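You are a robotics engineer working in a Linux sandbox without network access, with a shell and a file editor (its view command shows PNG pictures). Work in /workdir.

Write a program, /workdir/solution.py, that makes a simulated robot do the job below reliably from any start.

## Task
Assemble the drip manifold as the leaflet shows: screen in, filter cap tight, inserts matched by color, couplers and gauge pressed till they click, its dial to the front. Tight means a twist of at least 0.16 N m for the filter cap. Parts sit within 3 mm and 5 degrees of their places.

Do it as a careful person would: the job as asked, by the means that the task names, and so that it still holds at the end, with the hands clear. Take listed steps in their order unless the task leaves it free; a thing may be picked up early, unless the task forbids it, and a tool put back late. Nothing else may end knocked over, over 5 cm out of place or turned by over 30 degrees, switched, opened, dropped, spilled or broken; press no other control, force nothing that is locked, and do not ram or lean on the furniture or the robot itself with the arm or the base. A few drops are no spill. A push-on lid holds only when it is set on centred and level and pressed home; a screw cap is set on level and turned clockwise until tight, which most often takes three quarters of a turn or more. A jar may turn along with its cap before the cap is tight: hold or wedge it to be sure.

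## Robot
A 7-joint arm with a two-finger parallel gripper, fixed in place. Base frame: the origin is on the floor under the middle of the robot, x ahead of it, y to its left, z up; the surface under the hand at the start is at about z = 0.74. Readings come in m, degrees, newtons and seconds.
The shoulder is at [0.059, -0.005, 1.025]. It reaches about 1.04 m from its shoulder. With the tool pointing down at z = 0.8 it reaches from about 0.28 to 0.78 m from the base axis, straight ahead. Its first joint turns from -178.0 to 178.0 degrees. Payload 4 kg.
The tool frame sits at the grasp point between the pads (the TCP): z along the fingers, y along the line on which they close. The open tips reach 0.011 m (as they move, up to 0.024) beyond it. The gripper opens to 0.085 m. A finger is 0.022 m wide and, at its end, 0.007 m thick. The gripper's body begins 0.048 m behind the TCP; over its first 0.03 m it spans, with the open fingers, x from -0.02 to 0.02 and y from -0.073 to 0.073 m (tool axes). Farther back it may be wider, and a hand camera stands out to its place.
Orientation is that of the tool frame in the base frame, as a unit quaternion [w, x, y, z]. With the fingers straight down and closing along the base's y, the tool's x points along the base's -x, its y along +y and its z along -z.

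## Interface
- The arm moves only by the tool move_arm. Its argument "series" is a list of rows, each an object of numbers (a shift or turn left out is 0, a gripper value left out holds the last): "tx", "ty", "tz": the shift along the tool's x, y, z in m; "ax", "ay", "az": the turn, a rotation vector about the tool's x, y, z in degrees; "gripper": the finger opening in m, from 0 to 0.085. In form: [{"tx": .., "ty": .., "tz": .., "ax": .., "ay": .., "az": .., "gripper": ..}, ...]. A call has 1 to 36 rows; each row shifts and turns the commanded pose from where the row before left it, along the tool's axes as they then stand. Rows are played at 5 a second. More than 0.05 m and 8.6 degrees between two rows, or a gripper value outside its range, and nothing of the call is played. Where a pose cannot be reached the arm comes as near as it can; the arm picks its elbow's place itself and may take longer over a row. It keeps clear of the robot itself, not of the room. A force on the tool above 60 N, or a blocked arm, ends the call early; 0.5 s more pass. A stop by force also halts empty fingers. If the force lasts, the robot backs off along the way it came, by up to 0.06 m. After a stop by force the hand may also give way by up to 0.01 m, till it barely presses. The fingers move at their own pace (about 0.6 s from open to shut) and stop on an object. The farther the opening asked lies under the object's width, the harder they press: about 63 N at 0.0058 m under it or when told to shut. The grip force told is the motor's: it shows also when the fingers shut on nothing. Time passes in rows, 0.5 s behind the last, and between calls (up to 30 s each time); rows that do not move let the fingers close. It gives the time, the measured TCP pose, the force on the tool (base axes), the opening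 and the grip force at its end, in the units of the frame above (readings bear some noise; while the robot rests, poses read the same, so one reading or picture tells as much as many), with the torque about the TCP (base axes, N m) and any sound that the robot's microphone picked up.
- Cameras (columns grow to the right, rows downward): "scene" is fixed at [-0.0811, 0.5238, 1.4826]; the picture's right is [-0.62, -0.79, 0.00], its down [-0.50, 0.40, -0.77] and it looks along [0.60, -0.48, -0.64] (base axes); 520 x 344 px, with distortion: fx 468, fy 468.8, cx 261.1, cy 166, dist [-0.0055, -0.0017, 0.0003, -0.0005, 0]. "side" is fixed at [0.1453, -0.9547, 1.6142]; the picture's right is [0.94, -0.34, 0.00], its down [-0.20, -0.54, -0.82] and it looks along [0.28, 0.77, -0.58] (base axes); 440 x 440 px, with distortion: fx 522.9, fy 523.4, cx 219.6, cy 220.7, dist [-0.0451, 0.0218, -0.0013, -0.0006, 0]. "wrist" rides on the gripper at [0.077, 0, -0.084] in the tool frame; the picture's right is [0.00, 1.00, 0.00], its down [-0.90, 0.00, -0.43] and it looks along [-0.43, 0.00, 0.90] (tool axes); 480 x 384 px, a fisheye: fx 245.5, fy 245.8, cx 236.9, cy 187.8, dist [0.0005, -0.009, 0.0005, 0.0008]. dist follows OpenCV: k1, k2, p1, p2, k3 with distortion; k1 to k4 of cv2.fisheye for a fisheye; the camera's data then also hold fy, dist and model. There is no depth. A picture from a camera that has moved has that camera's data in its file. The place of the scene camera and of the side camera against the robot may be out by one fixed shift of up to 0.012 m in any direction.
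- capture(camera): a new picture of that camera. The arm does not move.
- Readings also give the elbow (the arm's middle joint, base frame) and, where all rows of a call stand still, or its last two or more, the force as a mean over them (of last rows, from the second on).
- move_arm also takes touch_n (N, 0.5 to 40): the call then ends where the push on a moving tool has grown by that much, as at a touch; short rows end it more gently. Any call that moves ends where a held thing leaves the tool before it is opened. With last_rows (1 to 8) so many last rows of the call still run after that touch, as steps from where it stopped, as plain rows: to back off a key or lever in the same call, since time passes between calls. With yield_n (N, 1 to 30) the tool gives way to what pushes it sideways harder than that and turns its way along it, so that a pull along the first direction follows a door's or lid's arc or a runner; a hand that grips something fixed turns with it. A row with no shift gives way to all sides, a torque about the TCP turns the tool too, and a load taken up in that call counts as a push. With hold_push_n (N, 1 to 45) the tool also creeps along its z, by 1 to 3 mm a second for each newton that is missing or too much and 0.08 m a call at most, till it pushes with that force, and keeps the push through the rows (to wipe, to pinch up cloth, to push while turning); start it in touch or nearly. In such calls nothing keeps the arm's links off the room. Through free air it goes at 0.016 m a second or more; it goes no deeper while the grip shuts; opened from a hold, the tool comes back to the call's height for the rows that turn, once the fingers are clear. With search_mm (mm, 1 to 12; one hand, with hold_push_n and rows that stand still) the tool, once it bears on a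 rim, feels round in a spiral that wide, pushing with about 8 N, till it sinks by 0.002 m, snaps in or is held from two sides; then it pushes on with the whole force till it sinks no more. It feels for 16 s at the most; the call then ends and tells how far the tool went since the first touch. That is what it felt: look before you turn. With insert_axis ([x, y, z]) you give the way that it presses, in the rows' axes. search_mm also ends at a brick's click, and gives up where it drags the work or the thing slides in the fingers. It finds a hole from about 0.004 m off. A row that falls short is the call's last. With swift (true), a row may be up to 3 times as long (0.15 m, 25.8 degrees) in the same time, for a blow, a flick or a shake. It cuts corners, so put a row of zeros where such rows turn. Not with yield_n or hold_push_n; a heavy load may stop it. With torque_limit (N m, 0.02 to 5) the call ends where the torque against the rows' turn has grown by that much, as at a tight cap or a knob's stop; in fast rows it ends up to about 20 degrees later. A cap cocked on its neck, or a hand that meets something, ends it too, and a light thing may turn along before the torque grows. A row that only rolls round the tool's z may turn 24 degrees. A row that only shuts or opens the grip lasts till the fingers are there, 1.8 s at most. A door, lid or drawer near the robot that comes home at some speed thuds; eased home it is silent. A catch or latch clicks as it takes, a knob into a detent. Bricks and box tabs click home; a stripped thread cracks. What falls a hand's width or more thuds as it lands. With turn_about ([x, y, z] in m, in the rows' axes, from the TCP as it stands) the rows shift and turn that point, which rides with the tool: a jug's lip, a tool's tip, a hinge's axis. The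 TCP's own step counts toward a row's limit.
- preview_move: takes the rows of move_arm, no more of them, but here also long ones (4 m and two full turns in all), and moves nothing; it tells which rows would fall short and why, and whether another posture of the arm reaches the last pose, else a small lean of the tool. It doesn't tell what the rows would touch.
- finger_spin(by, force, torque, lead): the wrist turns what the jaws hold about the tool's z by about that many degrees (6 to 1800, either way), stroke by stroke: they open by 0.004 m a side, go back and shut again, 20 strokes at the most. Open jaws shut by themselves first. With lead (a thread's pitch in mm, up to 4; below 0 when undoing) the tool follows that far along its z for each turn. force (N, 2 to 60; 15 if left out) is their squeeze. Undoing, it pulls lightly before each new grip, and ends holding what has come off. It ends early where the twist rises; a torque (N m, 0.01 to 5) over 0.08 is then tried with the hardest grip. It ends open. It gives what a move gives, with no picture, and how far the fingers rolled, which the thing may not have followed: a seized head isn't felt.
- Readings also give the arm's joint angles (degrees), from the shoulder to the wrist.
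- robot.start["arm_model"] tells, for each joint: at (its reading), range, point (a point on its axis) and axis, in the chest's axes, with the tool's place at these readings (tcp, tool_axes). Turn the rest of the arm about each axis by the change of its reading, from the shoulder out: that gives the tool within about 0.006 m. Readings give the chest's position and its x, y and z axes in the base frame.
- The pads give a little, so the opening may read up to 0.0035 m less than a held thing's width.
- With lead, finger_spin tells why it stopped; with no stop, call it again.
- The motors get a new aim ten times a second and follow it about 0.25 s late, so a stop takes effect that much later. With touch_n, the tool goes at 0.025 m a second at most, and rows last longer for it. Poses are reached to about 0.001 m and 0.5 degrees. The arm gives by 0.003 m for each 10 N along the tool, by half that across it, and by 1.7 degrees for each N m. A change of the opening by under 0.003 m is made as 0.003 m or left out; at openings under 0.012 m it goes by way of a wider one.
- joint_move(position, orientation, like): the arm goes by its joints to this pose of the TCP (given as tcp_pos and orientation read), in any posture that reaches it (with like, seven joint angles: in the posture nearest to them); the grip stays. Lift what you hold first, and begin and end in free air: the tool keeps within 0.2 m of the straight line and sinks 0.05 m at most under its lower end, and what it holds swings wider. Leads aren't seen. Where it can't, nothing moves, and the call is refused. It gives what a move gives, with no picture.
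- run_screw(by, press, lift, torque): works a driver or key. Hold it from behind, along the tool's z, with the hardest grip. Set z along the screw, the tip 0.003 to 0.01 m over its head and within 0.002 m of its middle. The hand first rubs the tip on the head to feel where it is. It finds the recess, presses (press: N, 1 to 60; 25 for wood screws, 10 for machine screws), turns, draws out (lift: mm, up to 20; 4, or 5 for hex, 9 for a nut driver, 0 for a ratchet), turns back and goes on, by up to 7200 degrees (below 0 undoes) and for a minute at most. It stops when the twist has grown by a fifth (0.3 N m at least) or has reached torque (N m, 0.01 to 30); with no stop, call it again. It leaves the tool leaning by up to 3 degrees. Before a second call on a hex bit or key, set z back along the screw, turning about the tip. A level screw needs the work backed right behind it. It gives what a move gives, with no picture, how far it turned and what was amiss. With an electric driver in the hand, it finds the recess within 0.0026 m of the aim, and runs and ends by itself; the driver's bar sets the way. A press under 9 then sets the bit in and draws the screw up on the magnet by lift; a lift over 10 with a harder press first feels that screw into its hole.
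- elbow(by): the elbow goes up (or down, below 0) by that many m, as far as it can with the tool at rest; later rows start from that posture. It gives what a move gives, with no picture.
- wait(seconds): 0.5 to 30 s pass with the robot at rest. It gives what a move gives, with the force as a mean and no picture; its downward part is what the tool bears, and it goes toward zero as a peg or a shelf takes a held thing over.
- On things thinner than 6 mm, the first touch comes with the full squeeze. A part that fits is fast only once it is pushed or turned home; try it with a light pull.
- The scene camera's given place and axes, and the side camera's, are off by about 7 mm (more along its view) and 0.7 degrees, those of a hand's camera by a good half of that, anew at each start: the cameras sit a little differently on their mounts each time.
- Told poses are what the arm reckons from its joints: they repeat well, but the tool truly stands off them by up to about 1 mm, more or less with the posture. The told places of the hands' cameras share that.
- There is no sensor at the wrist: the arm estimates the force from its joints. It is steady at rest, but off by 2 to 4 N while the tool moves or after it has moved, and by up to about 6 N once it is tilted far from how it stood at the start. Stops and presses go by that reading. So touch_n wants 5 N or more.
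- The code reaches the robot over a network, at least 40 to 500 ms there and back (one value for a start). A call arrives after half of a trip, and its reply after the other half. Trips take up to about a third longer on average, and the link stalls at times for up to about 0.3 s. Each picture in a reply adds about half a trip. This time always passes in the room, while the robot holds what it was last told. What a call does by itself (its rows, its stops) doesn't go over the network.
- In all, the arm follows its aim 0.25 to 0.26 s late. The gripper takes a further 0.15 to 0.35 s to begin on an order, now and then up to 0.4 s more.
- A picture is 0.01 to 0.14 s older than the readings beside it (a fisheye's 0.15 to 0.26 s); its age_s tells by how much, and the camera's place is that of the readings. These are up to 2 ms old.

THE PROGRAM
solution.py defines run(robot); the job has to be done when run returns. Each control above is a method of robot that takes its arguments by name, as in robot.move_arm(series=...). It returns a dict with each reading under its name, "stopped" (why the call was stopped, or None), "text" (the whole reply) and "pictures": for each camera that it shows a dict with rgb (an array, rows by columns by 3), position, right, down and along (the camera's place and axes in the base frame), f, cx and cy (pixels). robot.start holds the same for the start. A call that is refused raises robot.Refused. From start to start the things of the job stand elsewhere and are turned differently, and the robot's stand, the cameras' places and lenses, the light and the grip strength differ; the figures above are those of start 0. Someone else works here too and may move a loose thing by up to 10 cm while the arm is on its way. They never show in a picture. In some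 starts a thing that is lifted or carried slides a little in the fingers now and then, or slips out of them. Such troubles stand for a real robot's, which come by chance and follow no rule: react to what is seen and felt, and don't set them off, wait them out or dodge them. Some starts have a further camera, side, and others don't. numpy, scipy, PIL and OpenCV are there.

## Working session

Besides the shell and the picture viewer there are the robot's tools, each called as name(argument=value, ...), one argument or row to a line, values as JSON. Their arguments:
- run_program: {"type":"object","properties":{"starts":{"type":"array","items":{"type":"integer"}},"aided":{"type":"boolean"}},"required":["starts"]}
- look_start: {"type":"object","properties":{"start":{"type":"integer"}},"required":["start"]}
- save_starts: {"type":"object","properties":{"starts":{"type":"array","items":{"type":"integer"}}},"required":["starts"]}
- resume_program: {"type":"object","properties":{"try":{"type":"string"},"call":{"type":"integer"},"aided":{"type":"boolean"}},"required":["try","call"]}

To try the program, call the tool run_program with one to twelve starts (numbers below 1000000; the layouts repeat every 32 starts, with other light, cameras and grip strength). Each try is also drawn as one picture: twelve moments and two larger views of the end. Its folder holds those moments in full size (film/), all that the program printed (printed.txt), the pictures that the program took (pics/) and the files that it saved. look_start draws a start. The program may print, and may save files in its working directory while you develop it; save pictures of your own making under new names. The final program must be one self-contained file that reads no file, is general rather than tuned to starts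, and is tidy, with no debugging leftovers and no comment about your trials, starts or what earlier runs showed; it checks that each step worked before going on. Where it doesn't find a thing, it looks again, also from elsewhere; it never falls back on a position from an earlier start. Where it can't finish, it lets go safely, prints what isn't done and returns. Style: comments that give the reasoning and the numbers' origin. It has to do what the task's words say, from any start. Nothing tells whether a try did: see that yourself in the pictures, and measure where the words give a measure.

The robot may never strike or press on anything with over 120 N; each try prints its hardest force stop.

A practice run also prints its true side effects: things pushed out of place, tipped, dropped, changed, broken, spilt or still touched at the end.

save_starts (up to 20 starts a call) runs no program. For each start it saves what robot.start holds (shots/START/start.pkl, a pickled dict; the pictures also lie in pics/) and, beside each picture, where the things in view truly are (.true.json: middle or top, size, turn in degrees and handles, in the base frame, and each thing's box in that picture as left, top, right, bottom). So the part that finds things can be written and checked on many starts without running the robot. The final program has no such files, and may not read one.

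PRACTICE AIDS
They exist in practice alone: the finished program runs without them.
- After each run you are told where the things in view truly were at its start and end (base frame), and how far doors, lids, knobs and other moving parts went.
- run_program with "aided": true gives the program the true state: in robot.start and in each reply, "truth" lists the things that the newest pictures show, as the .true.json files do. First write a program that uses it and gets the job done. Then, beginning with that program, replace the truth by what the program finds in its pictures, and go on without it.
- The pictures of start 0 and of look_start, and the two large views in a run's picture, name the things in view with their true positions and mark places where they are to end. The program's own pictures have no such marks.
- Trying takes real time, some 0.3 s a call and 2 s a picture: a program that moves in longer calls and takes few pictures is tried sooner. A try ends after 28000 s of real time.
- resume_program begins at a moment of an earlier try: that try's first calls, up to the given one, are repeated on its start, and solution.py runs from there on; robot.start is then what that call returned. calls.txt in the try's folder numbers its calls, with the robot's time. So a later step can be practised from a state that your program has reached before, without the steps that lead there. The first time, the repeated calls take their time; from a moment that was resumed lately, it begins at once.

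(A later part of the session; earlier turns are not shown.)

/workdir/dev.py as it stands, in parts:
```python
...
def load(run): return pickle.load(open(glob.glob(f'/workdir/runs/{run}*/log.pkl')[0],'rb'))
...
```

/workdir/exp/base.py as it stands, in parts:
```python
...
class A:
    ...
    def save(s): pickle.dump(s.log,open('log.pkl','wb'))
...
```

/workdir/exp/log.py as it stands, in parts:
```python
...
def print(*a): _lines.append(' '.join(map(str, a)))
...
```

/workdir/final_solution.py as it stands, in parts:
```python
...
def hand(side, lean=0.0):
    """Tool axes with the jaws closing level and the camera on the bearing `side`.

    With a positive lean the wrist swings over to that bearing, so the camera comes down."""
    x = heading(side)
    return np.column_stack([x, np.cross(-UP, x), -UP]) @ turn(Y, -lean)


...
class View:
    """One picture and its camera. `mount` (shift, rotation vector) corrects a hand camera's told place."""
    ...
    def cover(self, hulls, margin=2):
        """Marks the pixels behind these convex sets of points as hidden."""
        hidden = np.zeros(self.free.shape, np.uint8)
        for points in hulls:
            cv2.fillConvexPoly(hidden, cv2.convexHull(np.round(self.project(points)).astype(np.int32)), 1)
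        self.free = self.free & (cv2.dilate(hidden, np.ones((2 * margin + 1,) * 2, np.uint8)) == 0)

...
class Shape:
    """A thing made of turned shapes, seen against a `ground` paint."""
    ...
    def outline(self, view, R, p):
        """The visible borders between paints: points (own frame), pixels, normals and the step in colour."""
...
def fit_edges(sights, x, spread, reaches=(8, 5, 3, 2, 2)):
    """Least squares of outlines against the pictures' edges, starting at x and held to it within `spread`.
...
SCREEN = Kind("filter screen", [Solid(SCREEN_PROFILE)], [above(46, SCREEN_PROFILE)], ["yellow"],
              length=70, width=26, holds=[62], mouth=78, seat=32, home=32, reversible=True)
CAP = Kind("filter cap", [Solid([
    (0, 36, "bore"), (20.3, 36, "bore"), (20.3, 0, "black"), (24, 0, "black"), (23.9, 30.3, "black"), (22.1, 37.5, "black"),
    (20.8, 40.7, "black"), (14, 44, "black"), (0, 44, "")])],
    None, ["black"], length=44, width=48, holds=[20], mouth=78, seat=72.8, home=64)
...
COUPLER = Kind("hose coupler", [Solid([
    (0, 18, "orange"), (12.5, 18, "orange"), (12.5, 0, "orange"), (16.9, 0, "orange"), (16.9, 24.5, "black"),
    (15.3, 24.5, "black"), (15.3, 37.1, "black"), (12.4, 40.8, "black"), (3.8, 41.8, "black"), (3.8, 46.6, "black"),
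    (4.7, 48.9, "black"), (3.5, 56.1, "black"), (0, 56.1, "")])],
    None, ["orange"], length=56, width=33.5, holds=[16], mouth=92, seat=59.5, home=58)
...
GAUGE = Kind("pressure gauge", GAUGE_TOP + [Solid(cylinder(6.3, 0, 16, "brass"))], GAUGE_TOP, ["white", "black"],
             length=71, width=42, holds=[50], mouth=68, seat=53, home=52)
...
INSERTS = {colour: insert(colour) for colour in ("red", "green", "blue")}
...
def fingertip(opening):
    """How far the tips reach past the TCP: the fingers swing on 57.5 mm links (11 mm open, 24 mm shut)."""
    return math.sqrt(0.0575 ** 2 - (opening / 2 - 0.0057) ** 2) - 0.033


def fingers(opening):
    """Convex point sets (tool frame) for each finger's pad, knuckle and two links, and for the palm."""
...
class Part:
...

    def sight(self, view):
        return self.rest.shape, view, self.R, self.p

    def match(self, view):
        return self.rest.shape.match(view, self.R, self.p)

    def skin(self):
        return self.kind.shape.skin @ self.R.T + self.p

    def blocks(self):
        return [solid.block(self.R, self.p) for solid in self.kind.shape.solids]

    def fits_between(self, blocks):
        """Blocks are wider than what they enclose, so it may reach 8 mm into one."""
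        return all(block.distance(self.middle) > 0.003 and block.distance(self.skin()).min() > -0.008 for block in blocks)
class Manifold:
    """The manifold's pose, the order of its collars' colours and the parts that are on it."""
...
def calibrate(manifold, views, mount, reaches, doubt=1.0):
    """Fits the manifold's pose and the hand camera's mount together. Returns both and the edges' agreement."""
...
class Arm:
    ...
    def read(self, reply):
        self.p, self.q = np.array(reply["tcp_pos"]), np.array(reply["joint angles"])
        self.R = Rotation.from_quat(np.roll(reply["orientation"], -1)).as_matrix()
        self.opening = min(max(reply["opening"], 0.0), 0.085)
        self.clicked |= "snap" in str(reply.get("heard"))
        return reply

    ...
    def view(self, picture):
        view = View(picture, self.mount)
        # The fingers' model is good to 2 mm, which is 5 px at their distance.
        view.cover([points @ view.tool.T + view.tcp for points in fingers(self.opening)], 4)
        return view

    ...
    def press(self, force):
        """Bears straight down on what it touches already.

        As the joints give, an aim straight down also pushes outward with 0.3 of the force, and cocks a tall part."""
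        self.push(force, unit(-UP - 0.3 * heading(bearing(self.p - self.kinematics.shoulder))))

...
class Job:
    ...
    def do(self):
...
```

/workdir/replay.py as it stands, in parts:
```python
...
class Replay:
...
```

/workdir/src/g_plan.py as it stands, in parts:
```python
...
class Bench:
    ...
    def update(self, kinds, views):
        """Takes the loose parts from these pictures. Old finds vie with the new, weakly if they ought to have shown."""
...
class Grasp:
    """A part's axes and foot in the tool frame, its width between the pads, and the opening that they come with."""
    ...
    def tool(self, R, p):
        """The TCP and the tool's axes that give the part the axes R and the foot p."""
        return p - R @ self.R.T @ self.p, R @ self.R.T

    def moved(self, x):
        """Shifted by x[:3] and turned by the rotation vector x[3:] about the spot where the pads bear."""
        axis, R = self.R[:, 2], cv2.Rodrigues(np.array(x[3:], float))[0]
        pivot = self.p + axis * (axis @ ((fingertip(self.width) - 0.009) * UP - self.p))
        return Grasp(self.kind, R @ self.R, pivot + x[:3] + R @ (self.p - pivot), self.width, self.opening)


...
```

View /workdir/runs/031_start2148/film.png

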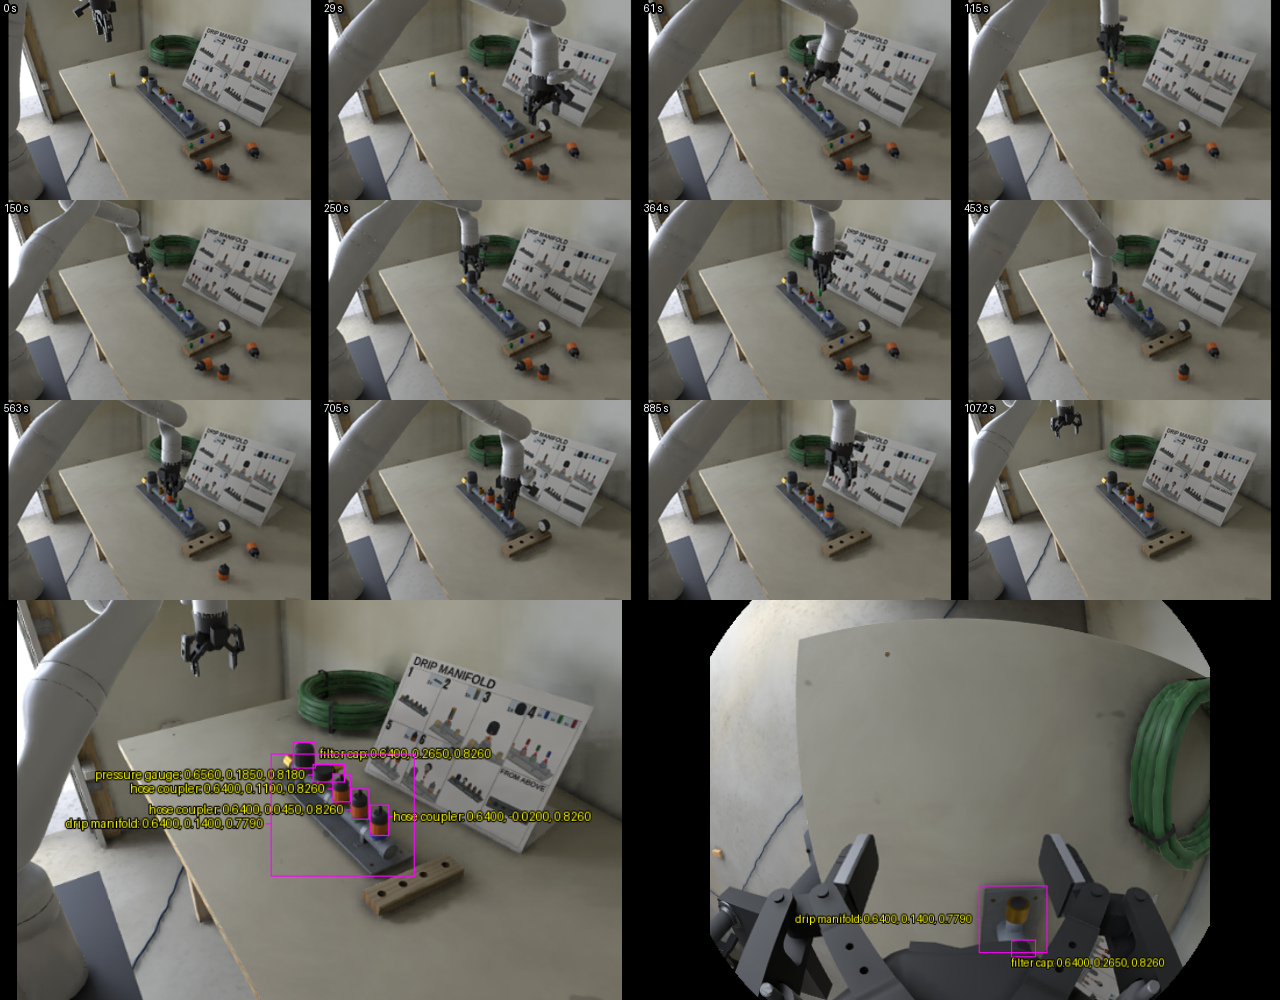

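```bash
cd /workdir; python3 - <<'E'
from PIL import Image, ImageDraw
sel=[367,371,379,393,397,400]
im=Image.new('RGB',(1440,768))
for j,k in enumerate(sel):
    a=Image.open(f'runs/031_start2148/pics/{k}_wrist.png'); im.paste(a,(480*(j%3),384*(j//3))); ImageDraw.Draw(im).text((480*(j%3)+5,384*(j//3)+5),str(k))
im.save('view/start2148.png')
E
```

```text
(no output)
```

View /workdir/view/start2148.png

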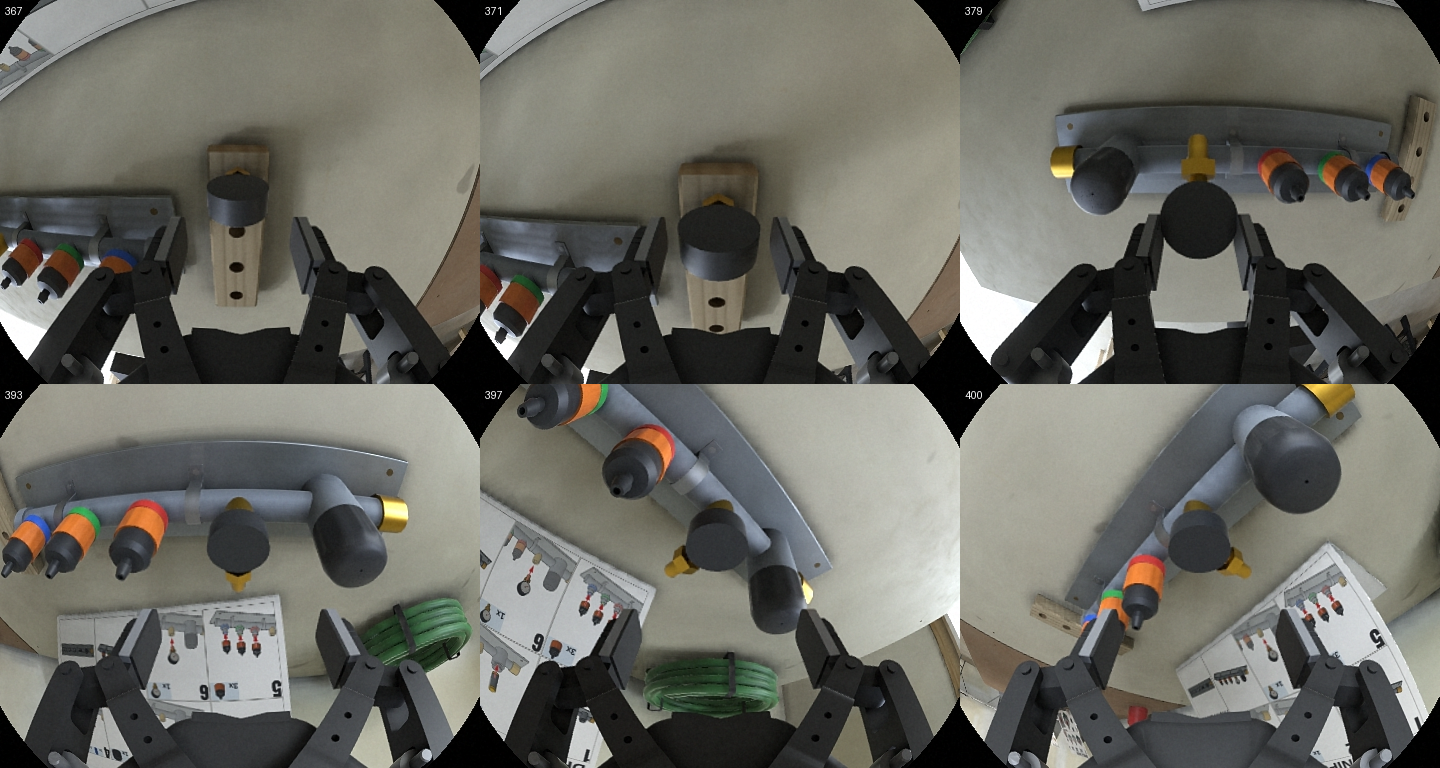

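```bash
cd /workdir; cat > solution.py <<'E'
def run(robot):
    s = robot.start
    print({k: s[k] for k in ('tcp_pos', 'orientation', 'opening', 'joint angles', 'contact_force') if k in s}, s.get('stopped'), s.get('heard'))
    robot.wait(seconds=0.5)
    for cam in ('wrist', 'scene'):
        r = robot.capture(camera=cam)
    print([t for t in r['truth'] if 'gauge' in str(t.get('name'))])
E
```

```text
(no output)
```

resume_program(
  try="031_start2148",
  call=336,
  aided=true,
)

```text
start 2148: the program ran to its end; ended at 739 s after 3 calls; force stops 0; side effects: dm gauge is still touched; picture: runs/032_start2148/film.png
truly, at the start (base frame, m): filter screen middle [0.508, 0.425, 0.775], turned -66.0 degrees; red flow insert middle [0.661, -0.13, 0.761], turned -91.0 degrees; green flow insert middle [0.569, -0.128, 0.761], turned -91.0 degrees; blue flow insert middle [0.615, -0.129, 0.761], turned -91.0 degrees; filter cap middle [0.688, 0.444, 0.762], turned -68.0 degrees; pressure gauge middle [0.713, -0.131, 0.781], turned -91.0 degrees; hose coupler middle [0.555, -0.209, 0.756], turned -96.0 degrees; hose coupler middle [0.592, -0.266, 0.768], turned -97.0 degrees; hose coupler middle [0.741, -0.254, 0.756], turned -29.0 degrees; drip manifold middle [0.64, 0.14, 0.779], turned -90.0 degrees
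truly, at the end (base frame, m): filter screen middle [0.64, 0.266, 0.807], turned -80.0 degrees; red flow insert middle [0.64, 0.11, 0.816], turned -61.0 degrees; green flow insert middle [0.64, 0.045, 0.816], turned -74.0 degrees; blue flow insert middle [0.64, -0.02, 0.816], turned -76.0 degrees; filter cap middle [0.64, 0.265, 0.826], turned -62.0 degrees; pressure gauge middle [0.728, -0.131, 0.863], turned -91.0 degrees; hose coupler middle [0.64, 0.11, 0.826], turned 29.0 degrees; hose coupler middle [0.64, 0.045, 0.826], turned -12.0 degrees; hose coupler middle [0.64, -0.02, 0.826], turned -169.0 degrees; parts holder middle [0.641, -0.129, 0.751], turned -91.0 degrees; leaflet middle [0.929, 0.054, 0.873], turned -79.0 degrees; drip manifold middle [0.64, 0.14, 0.779], turned -90.0 degrees
{'tcp_pos': [0.7138, -0.1309, 0.8978], 'orientation': [0.003, 1.0, -0.009, -0.002], 'opening': 0.0419, 'joint angles': [-11.3, 57.8, 0.0, 39.9, 0.4, 82.5, 10.3], 'contact_force': [0.7, 2.2, 0.1]} None None
[{'name': 'pressure gauge', 'centre': [0.728, -0.131, 0.863], 'size': [0.042, 0.022, 0.071], 'yaw': -91.0, 'tilt': 55, 'foot_top_z': [0.833, 0.893]}]
```

```bash
cd /workdir; cat rerun.py exp/log.py; grep -n "look_in_hand" -B2 -A14 exp/trace.py | head -60; ls runs/*/log.pkl | tr '\n' ' '; cat runs/02[3-7]*/trace.txt | grep "look_in_hand" | sed 's/.*agree \([0-9.]*\).*/\1/' | sort -n | head -20 | tr '\n' ' '
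```

```text
# replays a run with its own solution.py up to call index `stop`; returns the namespace and the job
import glob,pickle
from replay import Replay,End
def rerun(run,s,stop):
    d=glob.glob(f'/workdir/runs/{run}_start{s}')[0]; L=pickle.load(open(d+'/log.pkl','rb')); ns={}
    exec(open(d+'/solution.py').read(),ns)
    job=ns['Job'](ns['Logged'](Replay(L,stop)))
    try: job.do()
    except End as e: print('ended at',e)
    return ns,job,L


import pickle, time, traceback
np.set_printoptions(precision=4, suppress=True, linewidth=170)
_print = print; _lines = []
def print(*a): _lines.append(' '.join(map(str, a)))
class Logged:
    def __init__(s, robot):
        s._r = robot; s.start = robot.start; s.Refused = robot.Refused; s.log = [('start', {}, robot.start)]; s.truth = robot.start.get('truth')
    def __getattr__(s, name):
        f = getattr(s._r, name)
        def call(**kw):
            try: r = f(**kw)
            except s.Refused as e:
                s.log.append((name, kw, str(e))); print('   REFUSED', name, e); raise
            s.log.append((name, kw, {k: v for k, v in r.items() if k != 'arm_model'}))
            if name == 'capture': s.truth = r.get('truth')
            odd = [l for l in r['text'].split('\n') if l.split(':')[0] in ('heard',) or (l.startswith('stopped') and 'changed by as much' not in l)]
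            if odd: print('   [%d] %s' % (len(s.log) - 1, name), [l[:150] for l in odd])
            return r
        return call
_run = run
def run(robot):
    robot = Logged(robot); t = time.process_time()
    try: _run(robot)
    except Exception: print(traceback.format_exc())
    pickle.dump(robot.log, open('log.pkl', 'wb'))
    open('trace.txt', 'w').write('\n'.join(_lines) + '\n')
    _print('|'.join(l.strip()[:50] for l in _lines if not l.startswith('   ') and not l.endswith(' fitted') and 'as it should' not in l)[-420:], sum(l.endswith(' fitted') for l in _lines), 'fitted')
    _print('calls', len(robot.log), 'pics', sum(l[0] == 'capture' for l in robot.log), 'cpu %.0f' % (time.process_time() - t))
30-_wrap(Job, 'confirm', lambda j, r, b, p: '%s score %.2f (agree %.2f) moved %s %s' % (p.kind.name, r.score, _last['fit'][1], _mm(r.middle - p.middle), _vs(j, p.kind, r.middle)))
31-_wrap(Job, 'take', lambda j, r, b, p, g: '%s lean %.0f open %.4f off %s q %s' % (_tilt(j.arm.R), g.lean, j.arm.opening, _mm(j.held.p - g.p), j.arm.q.round().astype(int)))
32:_wrap(Job, 'look_in_hand', lambda j, r, b: 'shift %s rot %s agree %.2f %s %s' % (_mm(_last['fit'][0][:3]), np.degrees(_last['fit'][0][3:]).round(1), _last['fit'][1], _tilt(j.arm.R), _vs(j, j.held.kind, j.arm.p + j.arm.R @ (j.held.p + j.held.R[:, 2] * j.held.kind.length / 2))))
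33-_wrap(Job, 'lower', lambda j, r, b, R, f: 'short %.1f xy %s F %s' % (1000 * r, _mm(j.arm.p - j.held.tool(R, f)[0])[:2], j.robot.log[-1][2]['contact_force']))
34-_wrap(Job, 'inspect', lambda j, r, b, k, x: 'none' if r is None else 'score %.2f over home %.1f yaw %.1f %s' % (r.score, 1000 * (r.p[2] - j.bench.table - k.home), wrap(r.yaw - j.bench.manifold.yaw), _vs(j, k, r.middle)))
35-_wrap(Job, 'screw_tight', lambda j, r, b: (r, j.arm.p, j.robot.log[-1][2]['ft_torque'], j.robot.log[-1][2]['stopped']))
36-_wrap(Arm, 'push', lambda a, r, b, f, *x, **k: '%s N snap %s moved %s F %s -> %s' % (f, a.clicked, _mm(a.p - b['p']), a.robot.log[-2][2]['contact_force'], a.robot.log[-1][2]['contact_force']))
37-_wrap(Job, 'find', lambda j, r, b, k: '%s at %s %s' % (k.name, r.middle, (k.rests.index(r.rest), round(r.yaw), round(r.slope), round(r.score, 2), _vs(j, k, r.middle))))
38-_bn = Planner.best_nudge
39-def _best_nudge(self, part):
40-    r = _bn(self, part); print('      nudge', r and (_tilt(r[1]), _mm(r[0] - part.middle), _mm(r[2]), r[3])); return r
41-Planner.best_nudge = _best_nudge
42-_wrap(Job, 'nudge', lambda j, r, b, part: '')
43-_wrap(Arm, 'slide', lambda a, r, b, w, f: 'moved %s F %s' % (_mm(a.p - b['p']), a.robot.log[-1][2]['contact_force']))
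44-_wrap(Job, 'relocate', lambda j, r, b: (j.bench.manifold.p, j.bench.manifold.yaw))
45-_wrap(Job, 'set_down', lambda j, r, b, k: '')
46-_wrap(Job, 'press_on_top', lambda j, r, b, t: j.arm.clicked)
runs/004_start0/log.pkl runs/005_start0/log.pkl runs/006_start0/log.pkl runs/007_start0/log.pkl runs/008_start0/log.pkl runs/009_start1/log.pkl runs/009_start12/log.pkl runs/009_start15/log.pkl runs/009_start16/log.pkl runs/009_start19/log.pkl runs/009_start2/log.pkl runs/009_start3/log.pkl runs/009_start4/log.pkl runs/009_start5/log.pkl runs/009_start6/log.pkl runs/009_start7/log.pkl runs/009_start9/log.pkl runs/010_start0/log.pkl runs/010_start1/log.pkl runs/011_start1/log.pkl runs/012_start0/log.pkl runs/012_start1/log.pkl runs/012_start2/log.pkl runs/012_start3/log.pkl runs/012_start4/log.pkl runs/012_start5/log.pkl runs/012_start6/log.pkl runs/012_start7/log.pkl runs/013_start10/log.pkl runs/013_start11/log.pkl runs/013_start12/log.pkl runs/013_start13/log.pkl runs/013_start14/log.pkl runs/013_start15/log.pkl runs/013_start16/log.pkl runs/013_start17/log.pkl runs/013_start18/log.pkl runs/013_start19/log.pkl runs/013_start8/log.pkl runs/013_start9/log.pkl runs/014_start2/log.pkl runs/015_start10/log.pkl runs/015_start12/log.pkl runs/015_start13/log.pkl runs/015_start16/log.pkl runs/015_start4/log.pkl runs/015_start9/log.pkl runs/017_start1/log.pkl runs/018_start1/log.pkl runs/019_start2/log.pkl runs/020_start2/log.pkl runs/021_start11/log.pkl runs/021_start17/log.pkl runs/021_start3/log.pkl runs/021_start5/log.pkl runs/021_start8/log.pkl runs/022_start11/log.pkl runs/022_start14/log.pkl runs/022_start7/log.pkl runs/022_start8/log.pkl runs/023_start34/log.pkl runs/023_start35/log.pkl runs/023_start37/log.pkl runs/023_start38/log.pkl runs/023_start42/log.pkl runs/023_start49/log.pkl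 runs/025_start36/log.pkl runs/025_start41/log.pkl runs/025_start44/log.pkl runs/025_start47/log.pkl runs/026_start36/log.pkl runs/026_start41/log.pkl runs/026_start44/log.pkl runs/026_start47/log.pkl runs/027_start44/log.pkl runs/027_start47/log.pkl 0.33 0.50 0.50 0.51 0.51 0.52 0.53 0.53 0.53 0.54 0.54 0.54 0.55 0.56 0.58 0.58 0.58 0.59 0.59 0.60 
```

```bash
cd /workdir; cat replay.py; cat > mk_held.py <<'E'
import sys,glob,pickle
from replay import Replay,End
out=[]
for d in sys.argv[2:]:
    L=pickle.load(open(f'runs/{d}/log.pkl','rb')); ns={}
    src=open(f'runs/{d}/solution.py').read()
    exec(src,ns); Job=ns['Job']; old=Job.look_in_hand
    def hook(j,old=old):
        r=old(j); h=j.held; pic=j.robot.log[-1][2]['pictures']['wrist']
        out.append(dict(run=d,call=len(j.robot.log)-1,pic=pic,mount=j.arm.mount.copy(),arm_opening=j.arm.opening,kind=h.kind.name,R=h.R,p=h.p,width=h.width,opening=h.opening))
        return r
    Job.look_in_hand=hook
    job=Job(ns['Logged'](Replay(L,10**6)))
    try: job.do()
    except Exception as e: print(d,'ended',repr(e)[:80])
    print(d,len(out),flush=True)
    pickle.dump(out,open(sys.argv[1],'wb'))
E
(timeout 570 python3 mk_held.py held0.pkl 023_start34 023_start35 023_start37 023_start38 027_start44 > /tmp/h0.txt 2>&1 &); timeout 570 python3 mk_held.py held1.pkl 023_start42 023_start49 022_start7 022_start11 027_start47 > /tmp/h1.txt 2>&1; cat /tmp/h0.txt /tmp/h1.txt
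```

```text
# replays a logged run offline with the run's own solution.py (or the current one), calling hook(job, name, index) at wrapped methods
from dev import *
class End(Exception): pass
class Replay:
    class Refused(Exception): pass
    def __init__(s,L,stop=None): s.L=L; s.i=0; s.start=L[0][2]; s.stop=stop or len(L)
    def __getattr__(s,name):
        def call(**kw):
            s.i+=1
            if s.i>=s.stop or s.L[s.i][0]!=name: raise End((s.i,name))
            if isinstance(s.L[s.i][2],str): raise s.Refused(s.L[s.i][2])
            return s.L[s.i][2]
        return call
def mount_of(run,s):
    L=runlog(run,s); n=int([l for l in open((glob.glob(f'/workdir/runs/{run}*_start{s}/trace.txt')+glob.glob(f'/workdir/runs/{run}*_start{s}/printed.txt'))[0]) if 'survey' in l][0].split(']')[0].split('[')[1])
    V=pics(L[:n+1]); m=rough_manifold(V[0],0.74); m,_,_=calibrate(m,V[:1],np.zeros(6),(12,8,5,3,2)); m,mount,_=calibrate(m,V,np.zeros(6),(10,6,4,3,2,2))
    return L,m,mount
def view_at(L,i,mount=None):
    op=[r['opening'] for _,_,r in L[:i] if isinstance(r,dict) and 'opening' in r][-1]
    v=View(L[i][2]['pictures']['wrist'],mount); v.cover([f@v.tool.T+v.tcp for f in fingers(min(op,0.085))],4); v.truth=L[i][2].get('truth'); return v
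def true_part(v,kind):
    T=[t for t in v.truth if t['name']==kind.name.replace(' insert',' flow insert')]
    t=min(T,key=lambda t:np.linalg.norm(t['centre']-v.tcp))
    return Part(kind,kind.lying,t['centre'],t['yaw']+180) if t['tilt']>45 else Part(kind,kind.standing,t['centre'],t['yaw'])
def crop(im,v,p,scale,box):
    c=(v.project(p)*scale).astype(int)
    return cv2.copyMakeBorder(im,box,box,box,box,0)[c[1]+box//2:c[1]+box//2+box,c[0]+box//2:c[0]+box//2+box]
023_start34 9
023_start35 19
023_start37 28
023_start38 37
027_start44 48
023_start42 9
023_start49 18
022_start7 ended Hopeless('test over')
022_start7 20
022_start11 ended Hopeless('the pressure gauge could not be fitted')
022_start11 20
```

```bash
cd /workdir; python3 - <<'E'
import re
p='src/g_plan.py'; s=open(p).read()
old='''        return Grasp(self.kind, R @ self.R, pivot + x[:3] + R @ (self.p - pivot), self.width, self.opening)
'''
new=old+'''
    def sight(self, view):
        return self.kind.shape, view, view.tool @ self.R, view.tcp + view.tool @ self.p

    def match(self, view):
        return Shape.match(*self.sight(view))

    def refined(self, view, slack=1.0):
        """A score for the match of colours and of edges, and the grasp as fitted to this picture."""
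        # A part can swing between the pads, and the gauge can also roll on its rim.
        spin = np.hypot([0.01, 0.04 * slack, 0.01], 0.05 * self.R[:, 1] * (self.kind is GAUGE))
        x, agree = fit_edges(lambda x: [self.moved(x).sight(view)], np.zeros(6), [0.001 * slack, 0.0005, 0.002 * slack, *spin])
        return agree * self.moved(x).match(view), self.moved(x)
'''
assert old in s
open(p,'w').write(s.replace(old,new))
E
cat src/*.py > /tmp/sol.py; cat > t_held.py <<'E'
import sys,pickle,random,time
import numpy as np
ns={}; exec(''.join(open(f).read() for f in sorted(__import__('glob').glob('src/*.py'))),ns); globals().update(ns)
KINDS={k.name:k for k in [SCREEN,CAP,COUPLER,GAUGE,*INSERTS.values()]}
def cases():
    for f in ('held0.pkl','held1.pkl'):
        for c in pickle.load(open(f,'rb')):
            v=View(c['pic'],c['mount']); v.cover([p@v.tool.T+v.tcp for p in fingers(c['arm_opening'])],4)
            yield c,v,Grasp(KINDS[c['kind']],c['R'],c['p'],c['width'],c['opening'])
def err(a,b):
    return 1000*np.linalg.norm(a.p-b.p), np.degrees(np.arccos(np.clip(a.R[:,2]@b.R[:,2],-1,1)))
if __name__=='__main__':
    rows={}
    for c,v,g in cases():
        t=time.time(); s,h=g.refined(v); dt=time.time()-t
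        wrong=[]
        for x in ([0,0,0,0,.2,0],[0,0,0,0,-.2,0],[0,0,0,0,.9,0],[0,0,0,0,-.9,0],[.006,0,0,0,0,0],[-.006,0,0,0,0,0],[0,0,.008,0,0,0],[0,0,-.008,0,0,0]):
            s2,h2=g.moved(np.array(x,float)).refined(v); e=err(h2,h)
            if e[0]>2.5 or e[1]>4: wrong.append(s2)
        rows.setdefault(c['kind'].split()[-1],[]).append((s,g.match(v),max(wrong,default=0),g.lean))
    for k,r in rows.items():
        r=np.array(r); print(k,len(r),'score',np.sort(r[:,0]).round(2)[[0,1,len(r)//2,-1]],'match',np.sort(r[:,1]).round(2)[[0,len(r)//2]],'wrong',np.sort(r[:,2]).round(2)[[len(r)//2,-2,-1]],'margin',np.sort(r[:,0]-r[:,2]).round(2)[:3])
    print(dt)
E
python3 t_held.py
```

```text
screen 7 score [0.53 0.78 0.87 0.89] match [0.89 0.94] wrong [0.72 0.77 0.82] margin [-0.06  0.07  0.07]
cap 7 score [0.68 0.75 0.85 0.96] match [0.95 0.98] wrong [0.83 0.97 0.98] margin [-0.04 -0.02 -0.02]
insert 21 score [0.39 0.56 0.84 0.93] match [0.5  0.85] wrong [0.84 0.9  0.9 ] margin [-0.11 -0.11 -0.11]
coupler 22 score [0.45 0.66 0.82 0.89] match [0.6 0.9] wrong [0.17 0.75 0.86] margin [-0.26 -0.09 -0.04]
gauge 11 score [0.35 0.6  0.67 0.8 ] match [0.51 0.84] wrong [0.61 0.67 0.92] margin [-0.12  0.03  0.03]
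0.02297210693359375
```

```bash
cd /workdir; cat > t_held2.py <<'E'
from t_held import *
import cv2
tiles=[]
def draw(v,g,col,im):
    sh,_,R,p=g.sight(v); px=sh.outline(v,R,p)[1]
    for u in px: cv2.circle(im,tuple(np.round(u*3+1).astype(int)),1,col,-1)
for c,v,g in cases():
    s,h=g.refined(v)
    riv=[g.moved(np.array([dx,0,dz,0,np.radians(a),0])) for a in range(-90,91,10) for dx in (-.006,0,.006) for dz in (-.008,0,.008)]
    t=time.time(); riv=sorted(riv,key=lambda r:-r.match(v))[:6]; s2,h2=max((r.refined(v,3) for r in riv),key=lambda e:e[0]); dt=time.time()-t
    if s<0.55 or s2>s+0.1:
        print(c['run'],c['call'],c['kind'],'lean %.0f'%g.lean,'%.2f -> %.2f'%(s,s2),np.round(err(h,h2),1),(1000*(h2.p-h.p)).round(1),'%.1fs'%dt)
        im=cv2.resize(c['pic']['rgb'],None,fx=3,fy=3,interpolation=cv2.INTER_CUBIC); draw(v,h,(0,255,0),im); draw(v,h2,(255,0,255),im)
        tiles.append(im[330:870,530:890])
while len(tiles)%4: tiles.append(0*tiles[0])
cv2.imwrite('view/held_low.png',np.vstack([np.hstack(tiles[i:i+4]) for i in range(0,min(8,len(tiles)),4)])[...,::-1])
E
python3 t_held2.py
```

```text
023_start35 76 filter cap lean 19 0.80 -> 0.90 [14.9 30.6] [-11.8   0.3  -9.1] 0.2s
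027_start44 85 filter screen lean 61 0.53 -> 0.40 [24.9 19.8] [ 7.4 -0.1 23.8] 0.2s
027_start44 223 red insert lean 40 0.39 -> 0.49 [ 1.5 22.1] [-1.4  0.  -0.6] 0.2s
027_start44 281 green insert lean 30 0.56 -> 0.67 [3.  8.5] [-0.9 -0.1  2.9] 0.2s
027_start44 641 pressure gauge lean 2 0.35 -> 0.17 [30.  29.1] [-27.1  -0.1 -12.7] 0.3s
023_start42 141 green insert lean 1 0.79 -> 0.89 [3.6 2. ] [-1.7 -0.   3.2] 0.2s
023_start42 280 hose coupler lean 50 0.45 -> 0.71 [ 5.4 12.9] [3.9 0.1 3.7] 0.2s
```

View /workdir/view/held_low.png

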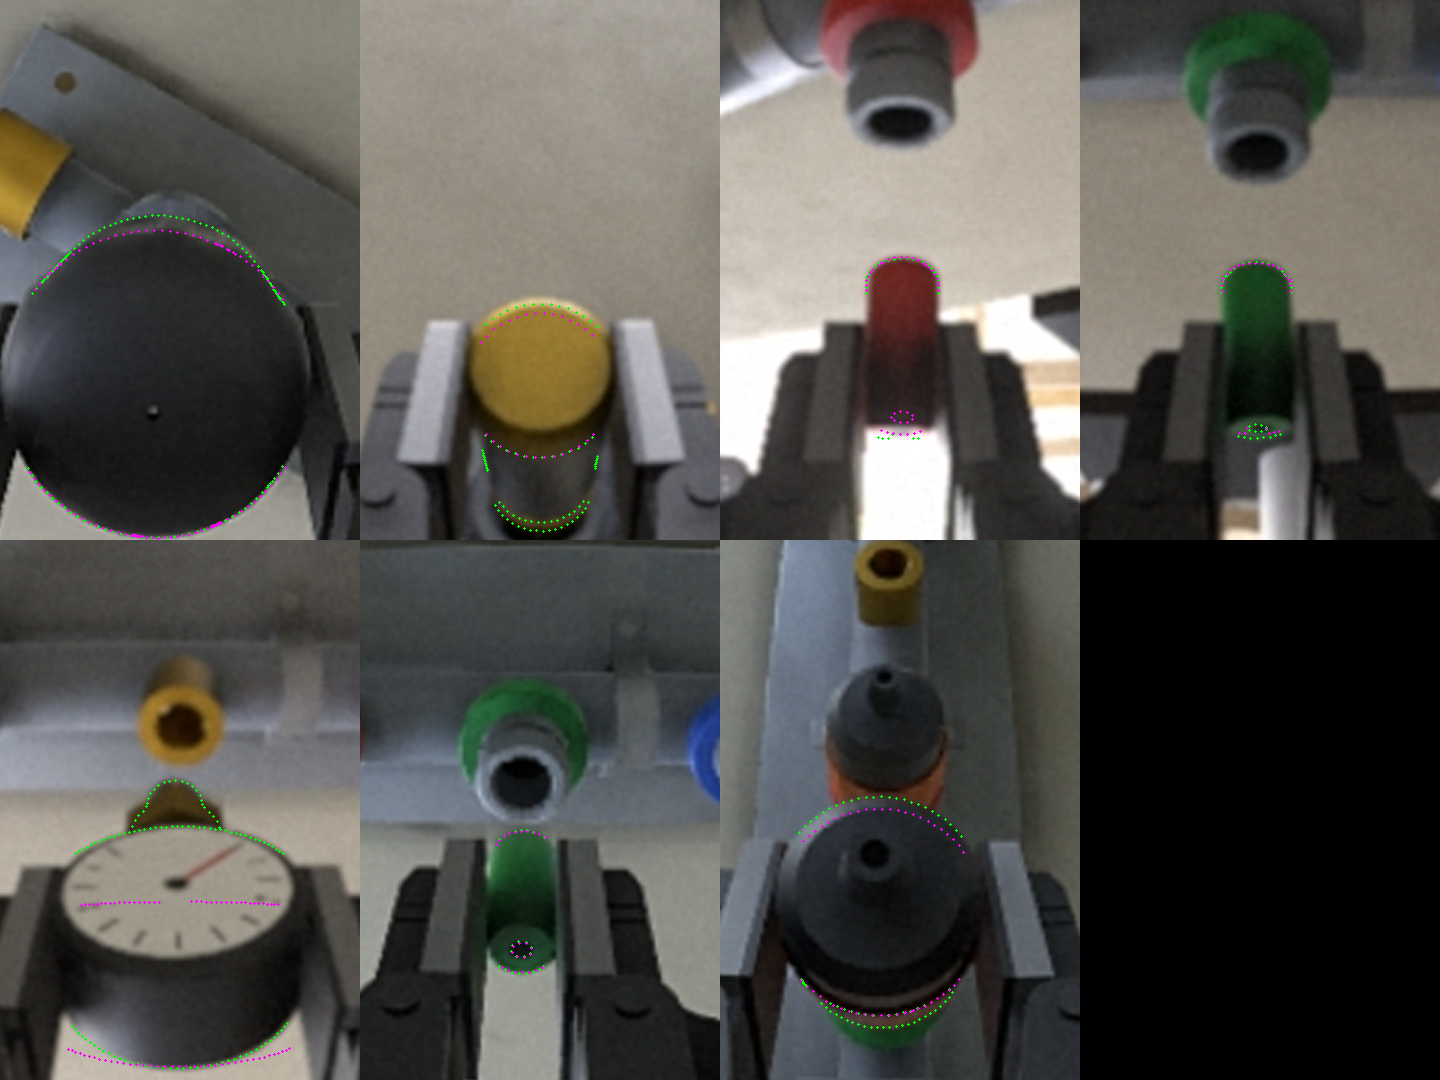

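```bash
cd /workdir; python3 - <<'E'
import glob,re,collections
import numpy as np
rows=collections.defaultdict(list); press=collections.defaultdict(list)
for f in glob.glob('runs/02[1-7]*/trace.txt')+glob.glob('runs/015*/trace.txt'):
    kind=None; seen=False; lean=0; first=False
    for l in open(f):
        m=re.search(r'confirm (\w+ \w+)',l)
        if m: kind=m.group(1).split()[1]
        m=re.search(r'take .* lean (\d+)',l)
        if m: lean=int(m.group(1)); first=True
        if 'look_in_hand' in l: seen=True
        m=re.search(r'lower short (\S+)',l)
        if m and seen: rows[kind,lean>4].append(float(m.group(1))); seen=False
        m=re.search(r'push (\d+) N snap (\w+) moved \[\s*(\S+)\s+(\S+)\s+(\S+?)\s*\]',l)
        if m and int(m.group(1)) in (12,20): press[kind,m.group(1)].append(float(m.group(5)))
for k in sorted(rows): print(k,len(rows[k]),np.sort(rows[k])[:6],'median',np.median(rows[k]),np.sort(rows[k])[-4:])
for k in sorted(press): print('press',k,len(press[k]),np.sort(press[k])[:5],np.median(press[k]),np.sort(press[k])[-3:])
E
cat > t_2148.py <<'E'
from t_held import *
import json,glob
from PIL import Image
def load(f):
    d=json.load(open(f[:-4]+'.json')); d['rgb']=np.array(Image.open(f).convert('RGB')); return d
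fs=sorted(glob.glob('runs/031_start2148/pics/*_wrist.png'))
V=[View(load(f)) for f in fs[1:13]]
for v in V: v.cover([p@v.tool.T+v.tcp for p in fingers(0.085)],4)
m=Manifold([0.64,0.14,0.74],-90,('red','green','blue')); m,mount,a=calibrate(m,V,np.zeros(6),(10,6,4,3,2,2)); print(m.p,mount,a)
pic=load('runs/031_start2148/pics/379_wrist.png')
for side in (0,180):
    R=hand(side+90).T; g=Grasp(GAUGE,R,np.array([0,0,fingertip(.042)-.009])-.05*R[:,2],.042,.058)
    print(side,g.R[:,1])
    if g.R[0,1]>0: pickle.dump([dict(run='031',call=379,pic=pic,mount=mount,arm_opening=.0419,kind=GAUGE.name,R=g.R,p=g.p,width=.042,opening=.058)],open('held_swing.pkl','wb'))
c=pickle.load(open('held_swing.pkl','rb'))[0]; v=View(pic,mount); v.cover([p@v.tool.T+v.tcp for p in fingers(.0419)],4); g=Grasp(GAUGE,c['R'],c['p'],.042,.058)
print('plain',g.refined(v)[0],g.match(v))
riv=[g.moved(np.array([dx,0,dz,0,np.radians(a),0])) for a in range(-90,91,10) for dx in (0,) for dz in (0,)]
for r in riv: s,h=r.refined(v,3); print('%.0f match %.2f score %.2f lean %.0f'%(r.lean,r.match(v),s,h.lean),(1000*(h.p+.05*h.R[:,2])).round(1))
E
python3 t_2148.py
```

```text
('cap', False) 28 [-0.1  0.4  0.5  0.7 35.  35. ] median 35.5 [37.3 37.9 38.  38.4]
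('cap', True) 13 [-0.5 -0.4 -0.1 -0.   0.1  0.4] median 0.6 [1.  1.  1.1 2.2]
('coupler', False) 17 [-1.  -0.9 -0.9 -0.9 -0.7 -0.5] median -0.4 [-0.   0.   0.1 14.2]
('coupler', True) 18 [-2.4 -1.  -0.8 -0.7 -0.6 -0.6] median -0.1 [ 0.2  0.5  0.5 15.4]
('gauge', False) 9 [-1.4 -1.1 -1.  -0.9 -0.6  0.2] median -0.6 [ 0.2 10.4 11.9 13.1]
('gauge', True) 13 [-3.9 -2.2 -1.6 -1.5  0.1  0.5] median 0.7 [11.3 11.8 13.4 15.2]
('insert', False) 22 [-4.3 -4.  -3.7 -3.7 -3.6 -3.4] median -3.0 [-2.6 -2.3  3.1  3.9]
('insert', True) 19 [-3.4 -3.4 -3.3 -3.3 -3.3 -3.2] median -2.8 [-2.7 -2.7 -2.  -1.6]
('screen', False) 10 [-0.1 -0.   0.3  0.3  0.3  0.4] median 0.35 [0.6 0.8 1.1 1.3]
('screen', True) 7 [-2.2 -1.1 -0.4 -0.4 -0.2 -0.1] median -0.4 [-0.4 -0.2 -0.1  0. ]
press ('coupler', '20') 35 [-1.5 -1.5 -1.4 -1.3 -1.3] -0.1 [0.  0.1 0.2]
press ('gauge', '20') 14 [-1.9 -1.7 -1.7 -1.7 -1.6] -0.2 [0.  0.1 0.2]
press ('insert', '12') 25 [-8.9 -8.6 -8.5 -8.5 -8.4] -7.6 [0. 0. 0.]
press ('screen', '12') 11 [-0.2 -0.1  0.   0.   0. ] 0.0 [0.  0.  0.1]
[0.6404852  0.14047069 0.73980008] [ 0.00238484 -0.00168257 -0.00600638 -0.00455354 -0.00582896 -0.0041071 ] 0.6759765625
0 [ 1.000000e+00 -6.123234e-17  0.000000e+00]
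180 [-1.0000000e+00  1.8369702e-16  0.0000000e+00]
plain 0.004312029639559193 0.4727052266927946
90 match 0.40 score 0.07 lean 89 [ 4.9 -0.  18.4]
80 match 0.47 score 0.07 lean 86 [ 4.4 -0.  19.5]
70 match 0.53 score 0.07 lean 81 [ 3.9 -0.  20.1]
60 match 0.63 score 0.02 lean 59 [-0.3  0.  12.5]
50 match 0.83 score 0.17 lean 45 [-0.3 -0.  11.6]
40 match 0.91 score 0.13 lean 39 [ 0.  -0.  13.3]
30 match 0.79 score 0.18 lean 28 [ 1.7 -0.  17.4]
20 match 0.62 score 0.02 lean 19 [ 0.6  0.  14.9]
10 match 0.53 score 0.01 lean 9 [ 0.5 -0.  14.6]
0 match 0.47 score 0.13 lean 7 [ 3.   0.  20.9]
10 match 0.52 score 0.15 lean 12 [ 2.6  0.  21.7]
20 match 0.61 score 0.21 lean 26 [ 2.1 -0.  24. ]
30 match 0.67 score 0.55 lean 35 [ 0.7  0.  29.1]
40 match 0.73 score 0.56 lean 40 [ 1.1  0.  27.9]
50 match 0.74 score 0.50 lean 41 [ 1.7  0.  26.4]
60 match 0.73 score 0.15 lean 60 [ 0.9 -0.  17.3]
70 match 0.72 score 0.16 lean 70 [ 1.5  0.  19. ]
80 match 0.66 score 0.37 lean 99 [ 1.8 -0.1 26.2]
90 match 0.64 score 0.36 lean 100 [ 2.  -0.1 25.7]
```

```bash
cd /workdir; grep -h -A6 "take .* open 0.04[78]" runs/023_start34/trace.txt runs/023_start38/trace.txt | cut -c1-200 | head -24; grep -h -B3 -A4 "lower short -3.9" runs/02[1-7]*/trace.txt runs/015*/trace.txt | cut -c1-200 | head -20
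```

```text
    [71] take t30 r0 lean 30 open 0.0488 off [-0.3  0.  -0.2] q [37 67 -1 51 -5 33 12]
    [75] look_in_hand shift [-0.6  0.1  0.5] rot [0.  0.3 0. ] agree 0.87 t30 r0 vs truth [ 0.9  0.3 -0.9] tilt 0 yaw -102.0
      port [0.3 0.6 0.4] agree 0.79
    [77] lower short 1.1 xy [ 0.1 -0.6] F [0.3, -0.9, -0.7]
      port [-0.1  0.1 -0.1] agree 0.62
    [85] inspect score 0.58 over home 1.1 yaw 0.0 vs truth [ 0.6  0.4 -8.4] tilt 0 yaw -104.0
    [89] confirm filter cap score 0.68 (agree 0.72) moved [0.2 0.4 8.1] vs truth [ 0.8  0.7 -0.3] tilt 0 yaw -104.0
--
    [95] take t0 r0 lean 0 open 0.0477 off [0.2 0.  0.4] q [32 62 -2 39  2 79 12]
   [97] finger_spin ['stopped: the twist at the wrist rose to the torque asked for']
    [97] screw_tight (True, array([0.6407, 0.3652, 0.8454]), [0.2, 0.01, 0.1], 'the twist at the wrist rose to the torque asked for')
      port [-0.1  0.1  0.1] agree 0.60
    [105] inspect score 0.75 over home -0.2 yaw 0.0 vs truth [ 0.7  0.4 -0.7] tilt 0 yaw -100.0
filter cap fitted
    [105] find red insert at [ 0.7015 -0.0319  0.7605] (0, 0, 0, np.float64(0.65), 'vs truth [ 1.5  0.1 -0.5] tilt 0 yaw -90.0')
--
    [72] take t0 r-0 lean 0 open 0.0471 off [ 0.2  0.  -0.6] q [-25  61   0  56   0  63  -5]
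    [76] look_in_hand shift [-0.3  0.2  0.1] rot [-0.1 -1.2 -0. ] agree 0.92 t0 r-0 vs truth [ 0.5 -0.2 -1.8] tilt 0 yaw -150.0
      port [ 0.  -0.1  0. ] agree 0.64
    [78] lower short 0.4 xy [-0.8 -0.7] F [0.4, -0.5, 1.1]
   [80] finger_spin ['stopped: the twist at the wrist rose to the torque asked for']
    [80] screw_tight (True, array([ 0.4988, -0.3365,  0.841 ]), [0.02, 0.3, 0.17], 'the twist at the wrist rose to the torque asked for')
      port [-0.2  0.4 -0.4] agree 0.53
    [206] take t18L r-0 lean 60 open 0.0200 off [-0.7  0.   0.3] q [ 7 65  0 47 -2 86 -5]
    [212] look_in_hand shift [-0.3 -0.3  1.1] rot [ 0.   0.  -0.2] agree 0.88 t60 r0 vs truth [  0.3 -12.5  -9.1] tilt 56 yaw -89.0
      port [-0.3 -0.3  0.2] agree 0.62
    [214] lower short -3.9 xy [0.6 1.4] F [-1.5, 0.1, 0.7]
      port [ 0.1 -0.1  0. ] agree 0.57
      port [ 0.  -0.1 -0. ] agree 0.73
    [225] inspect score 0.37 over home -0.4 yaw 179.9 vs truth [  3.3 -18.7  10.2] tilt 36 yaw -83.0
      (score 0.07 agree 0.16)
```

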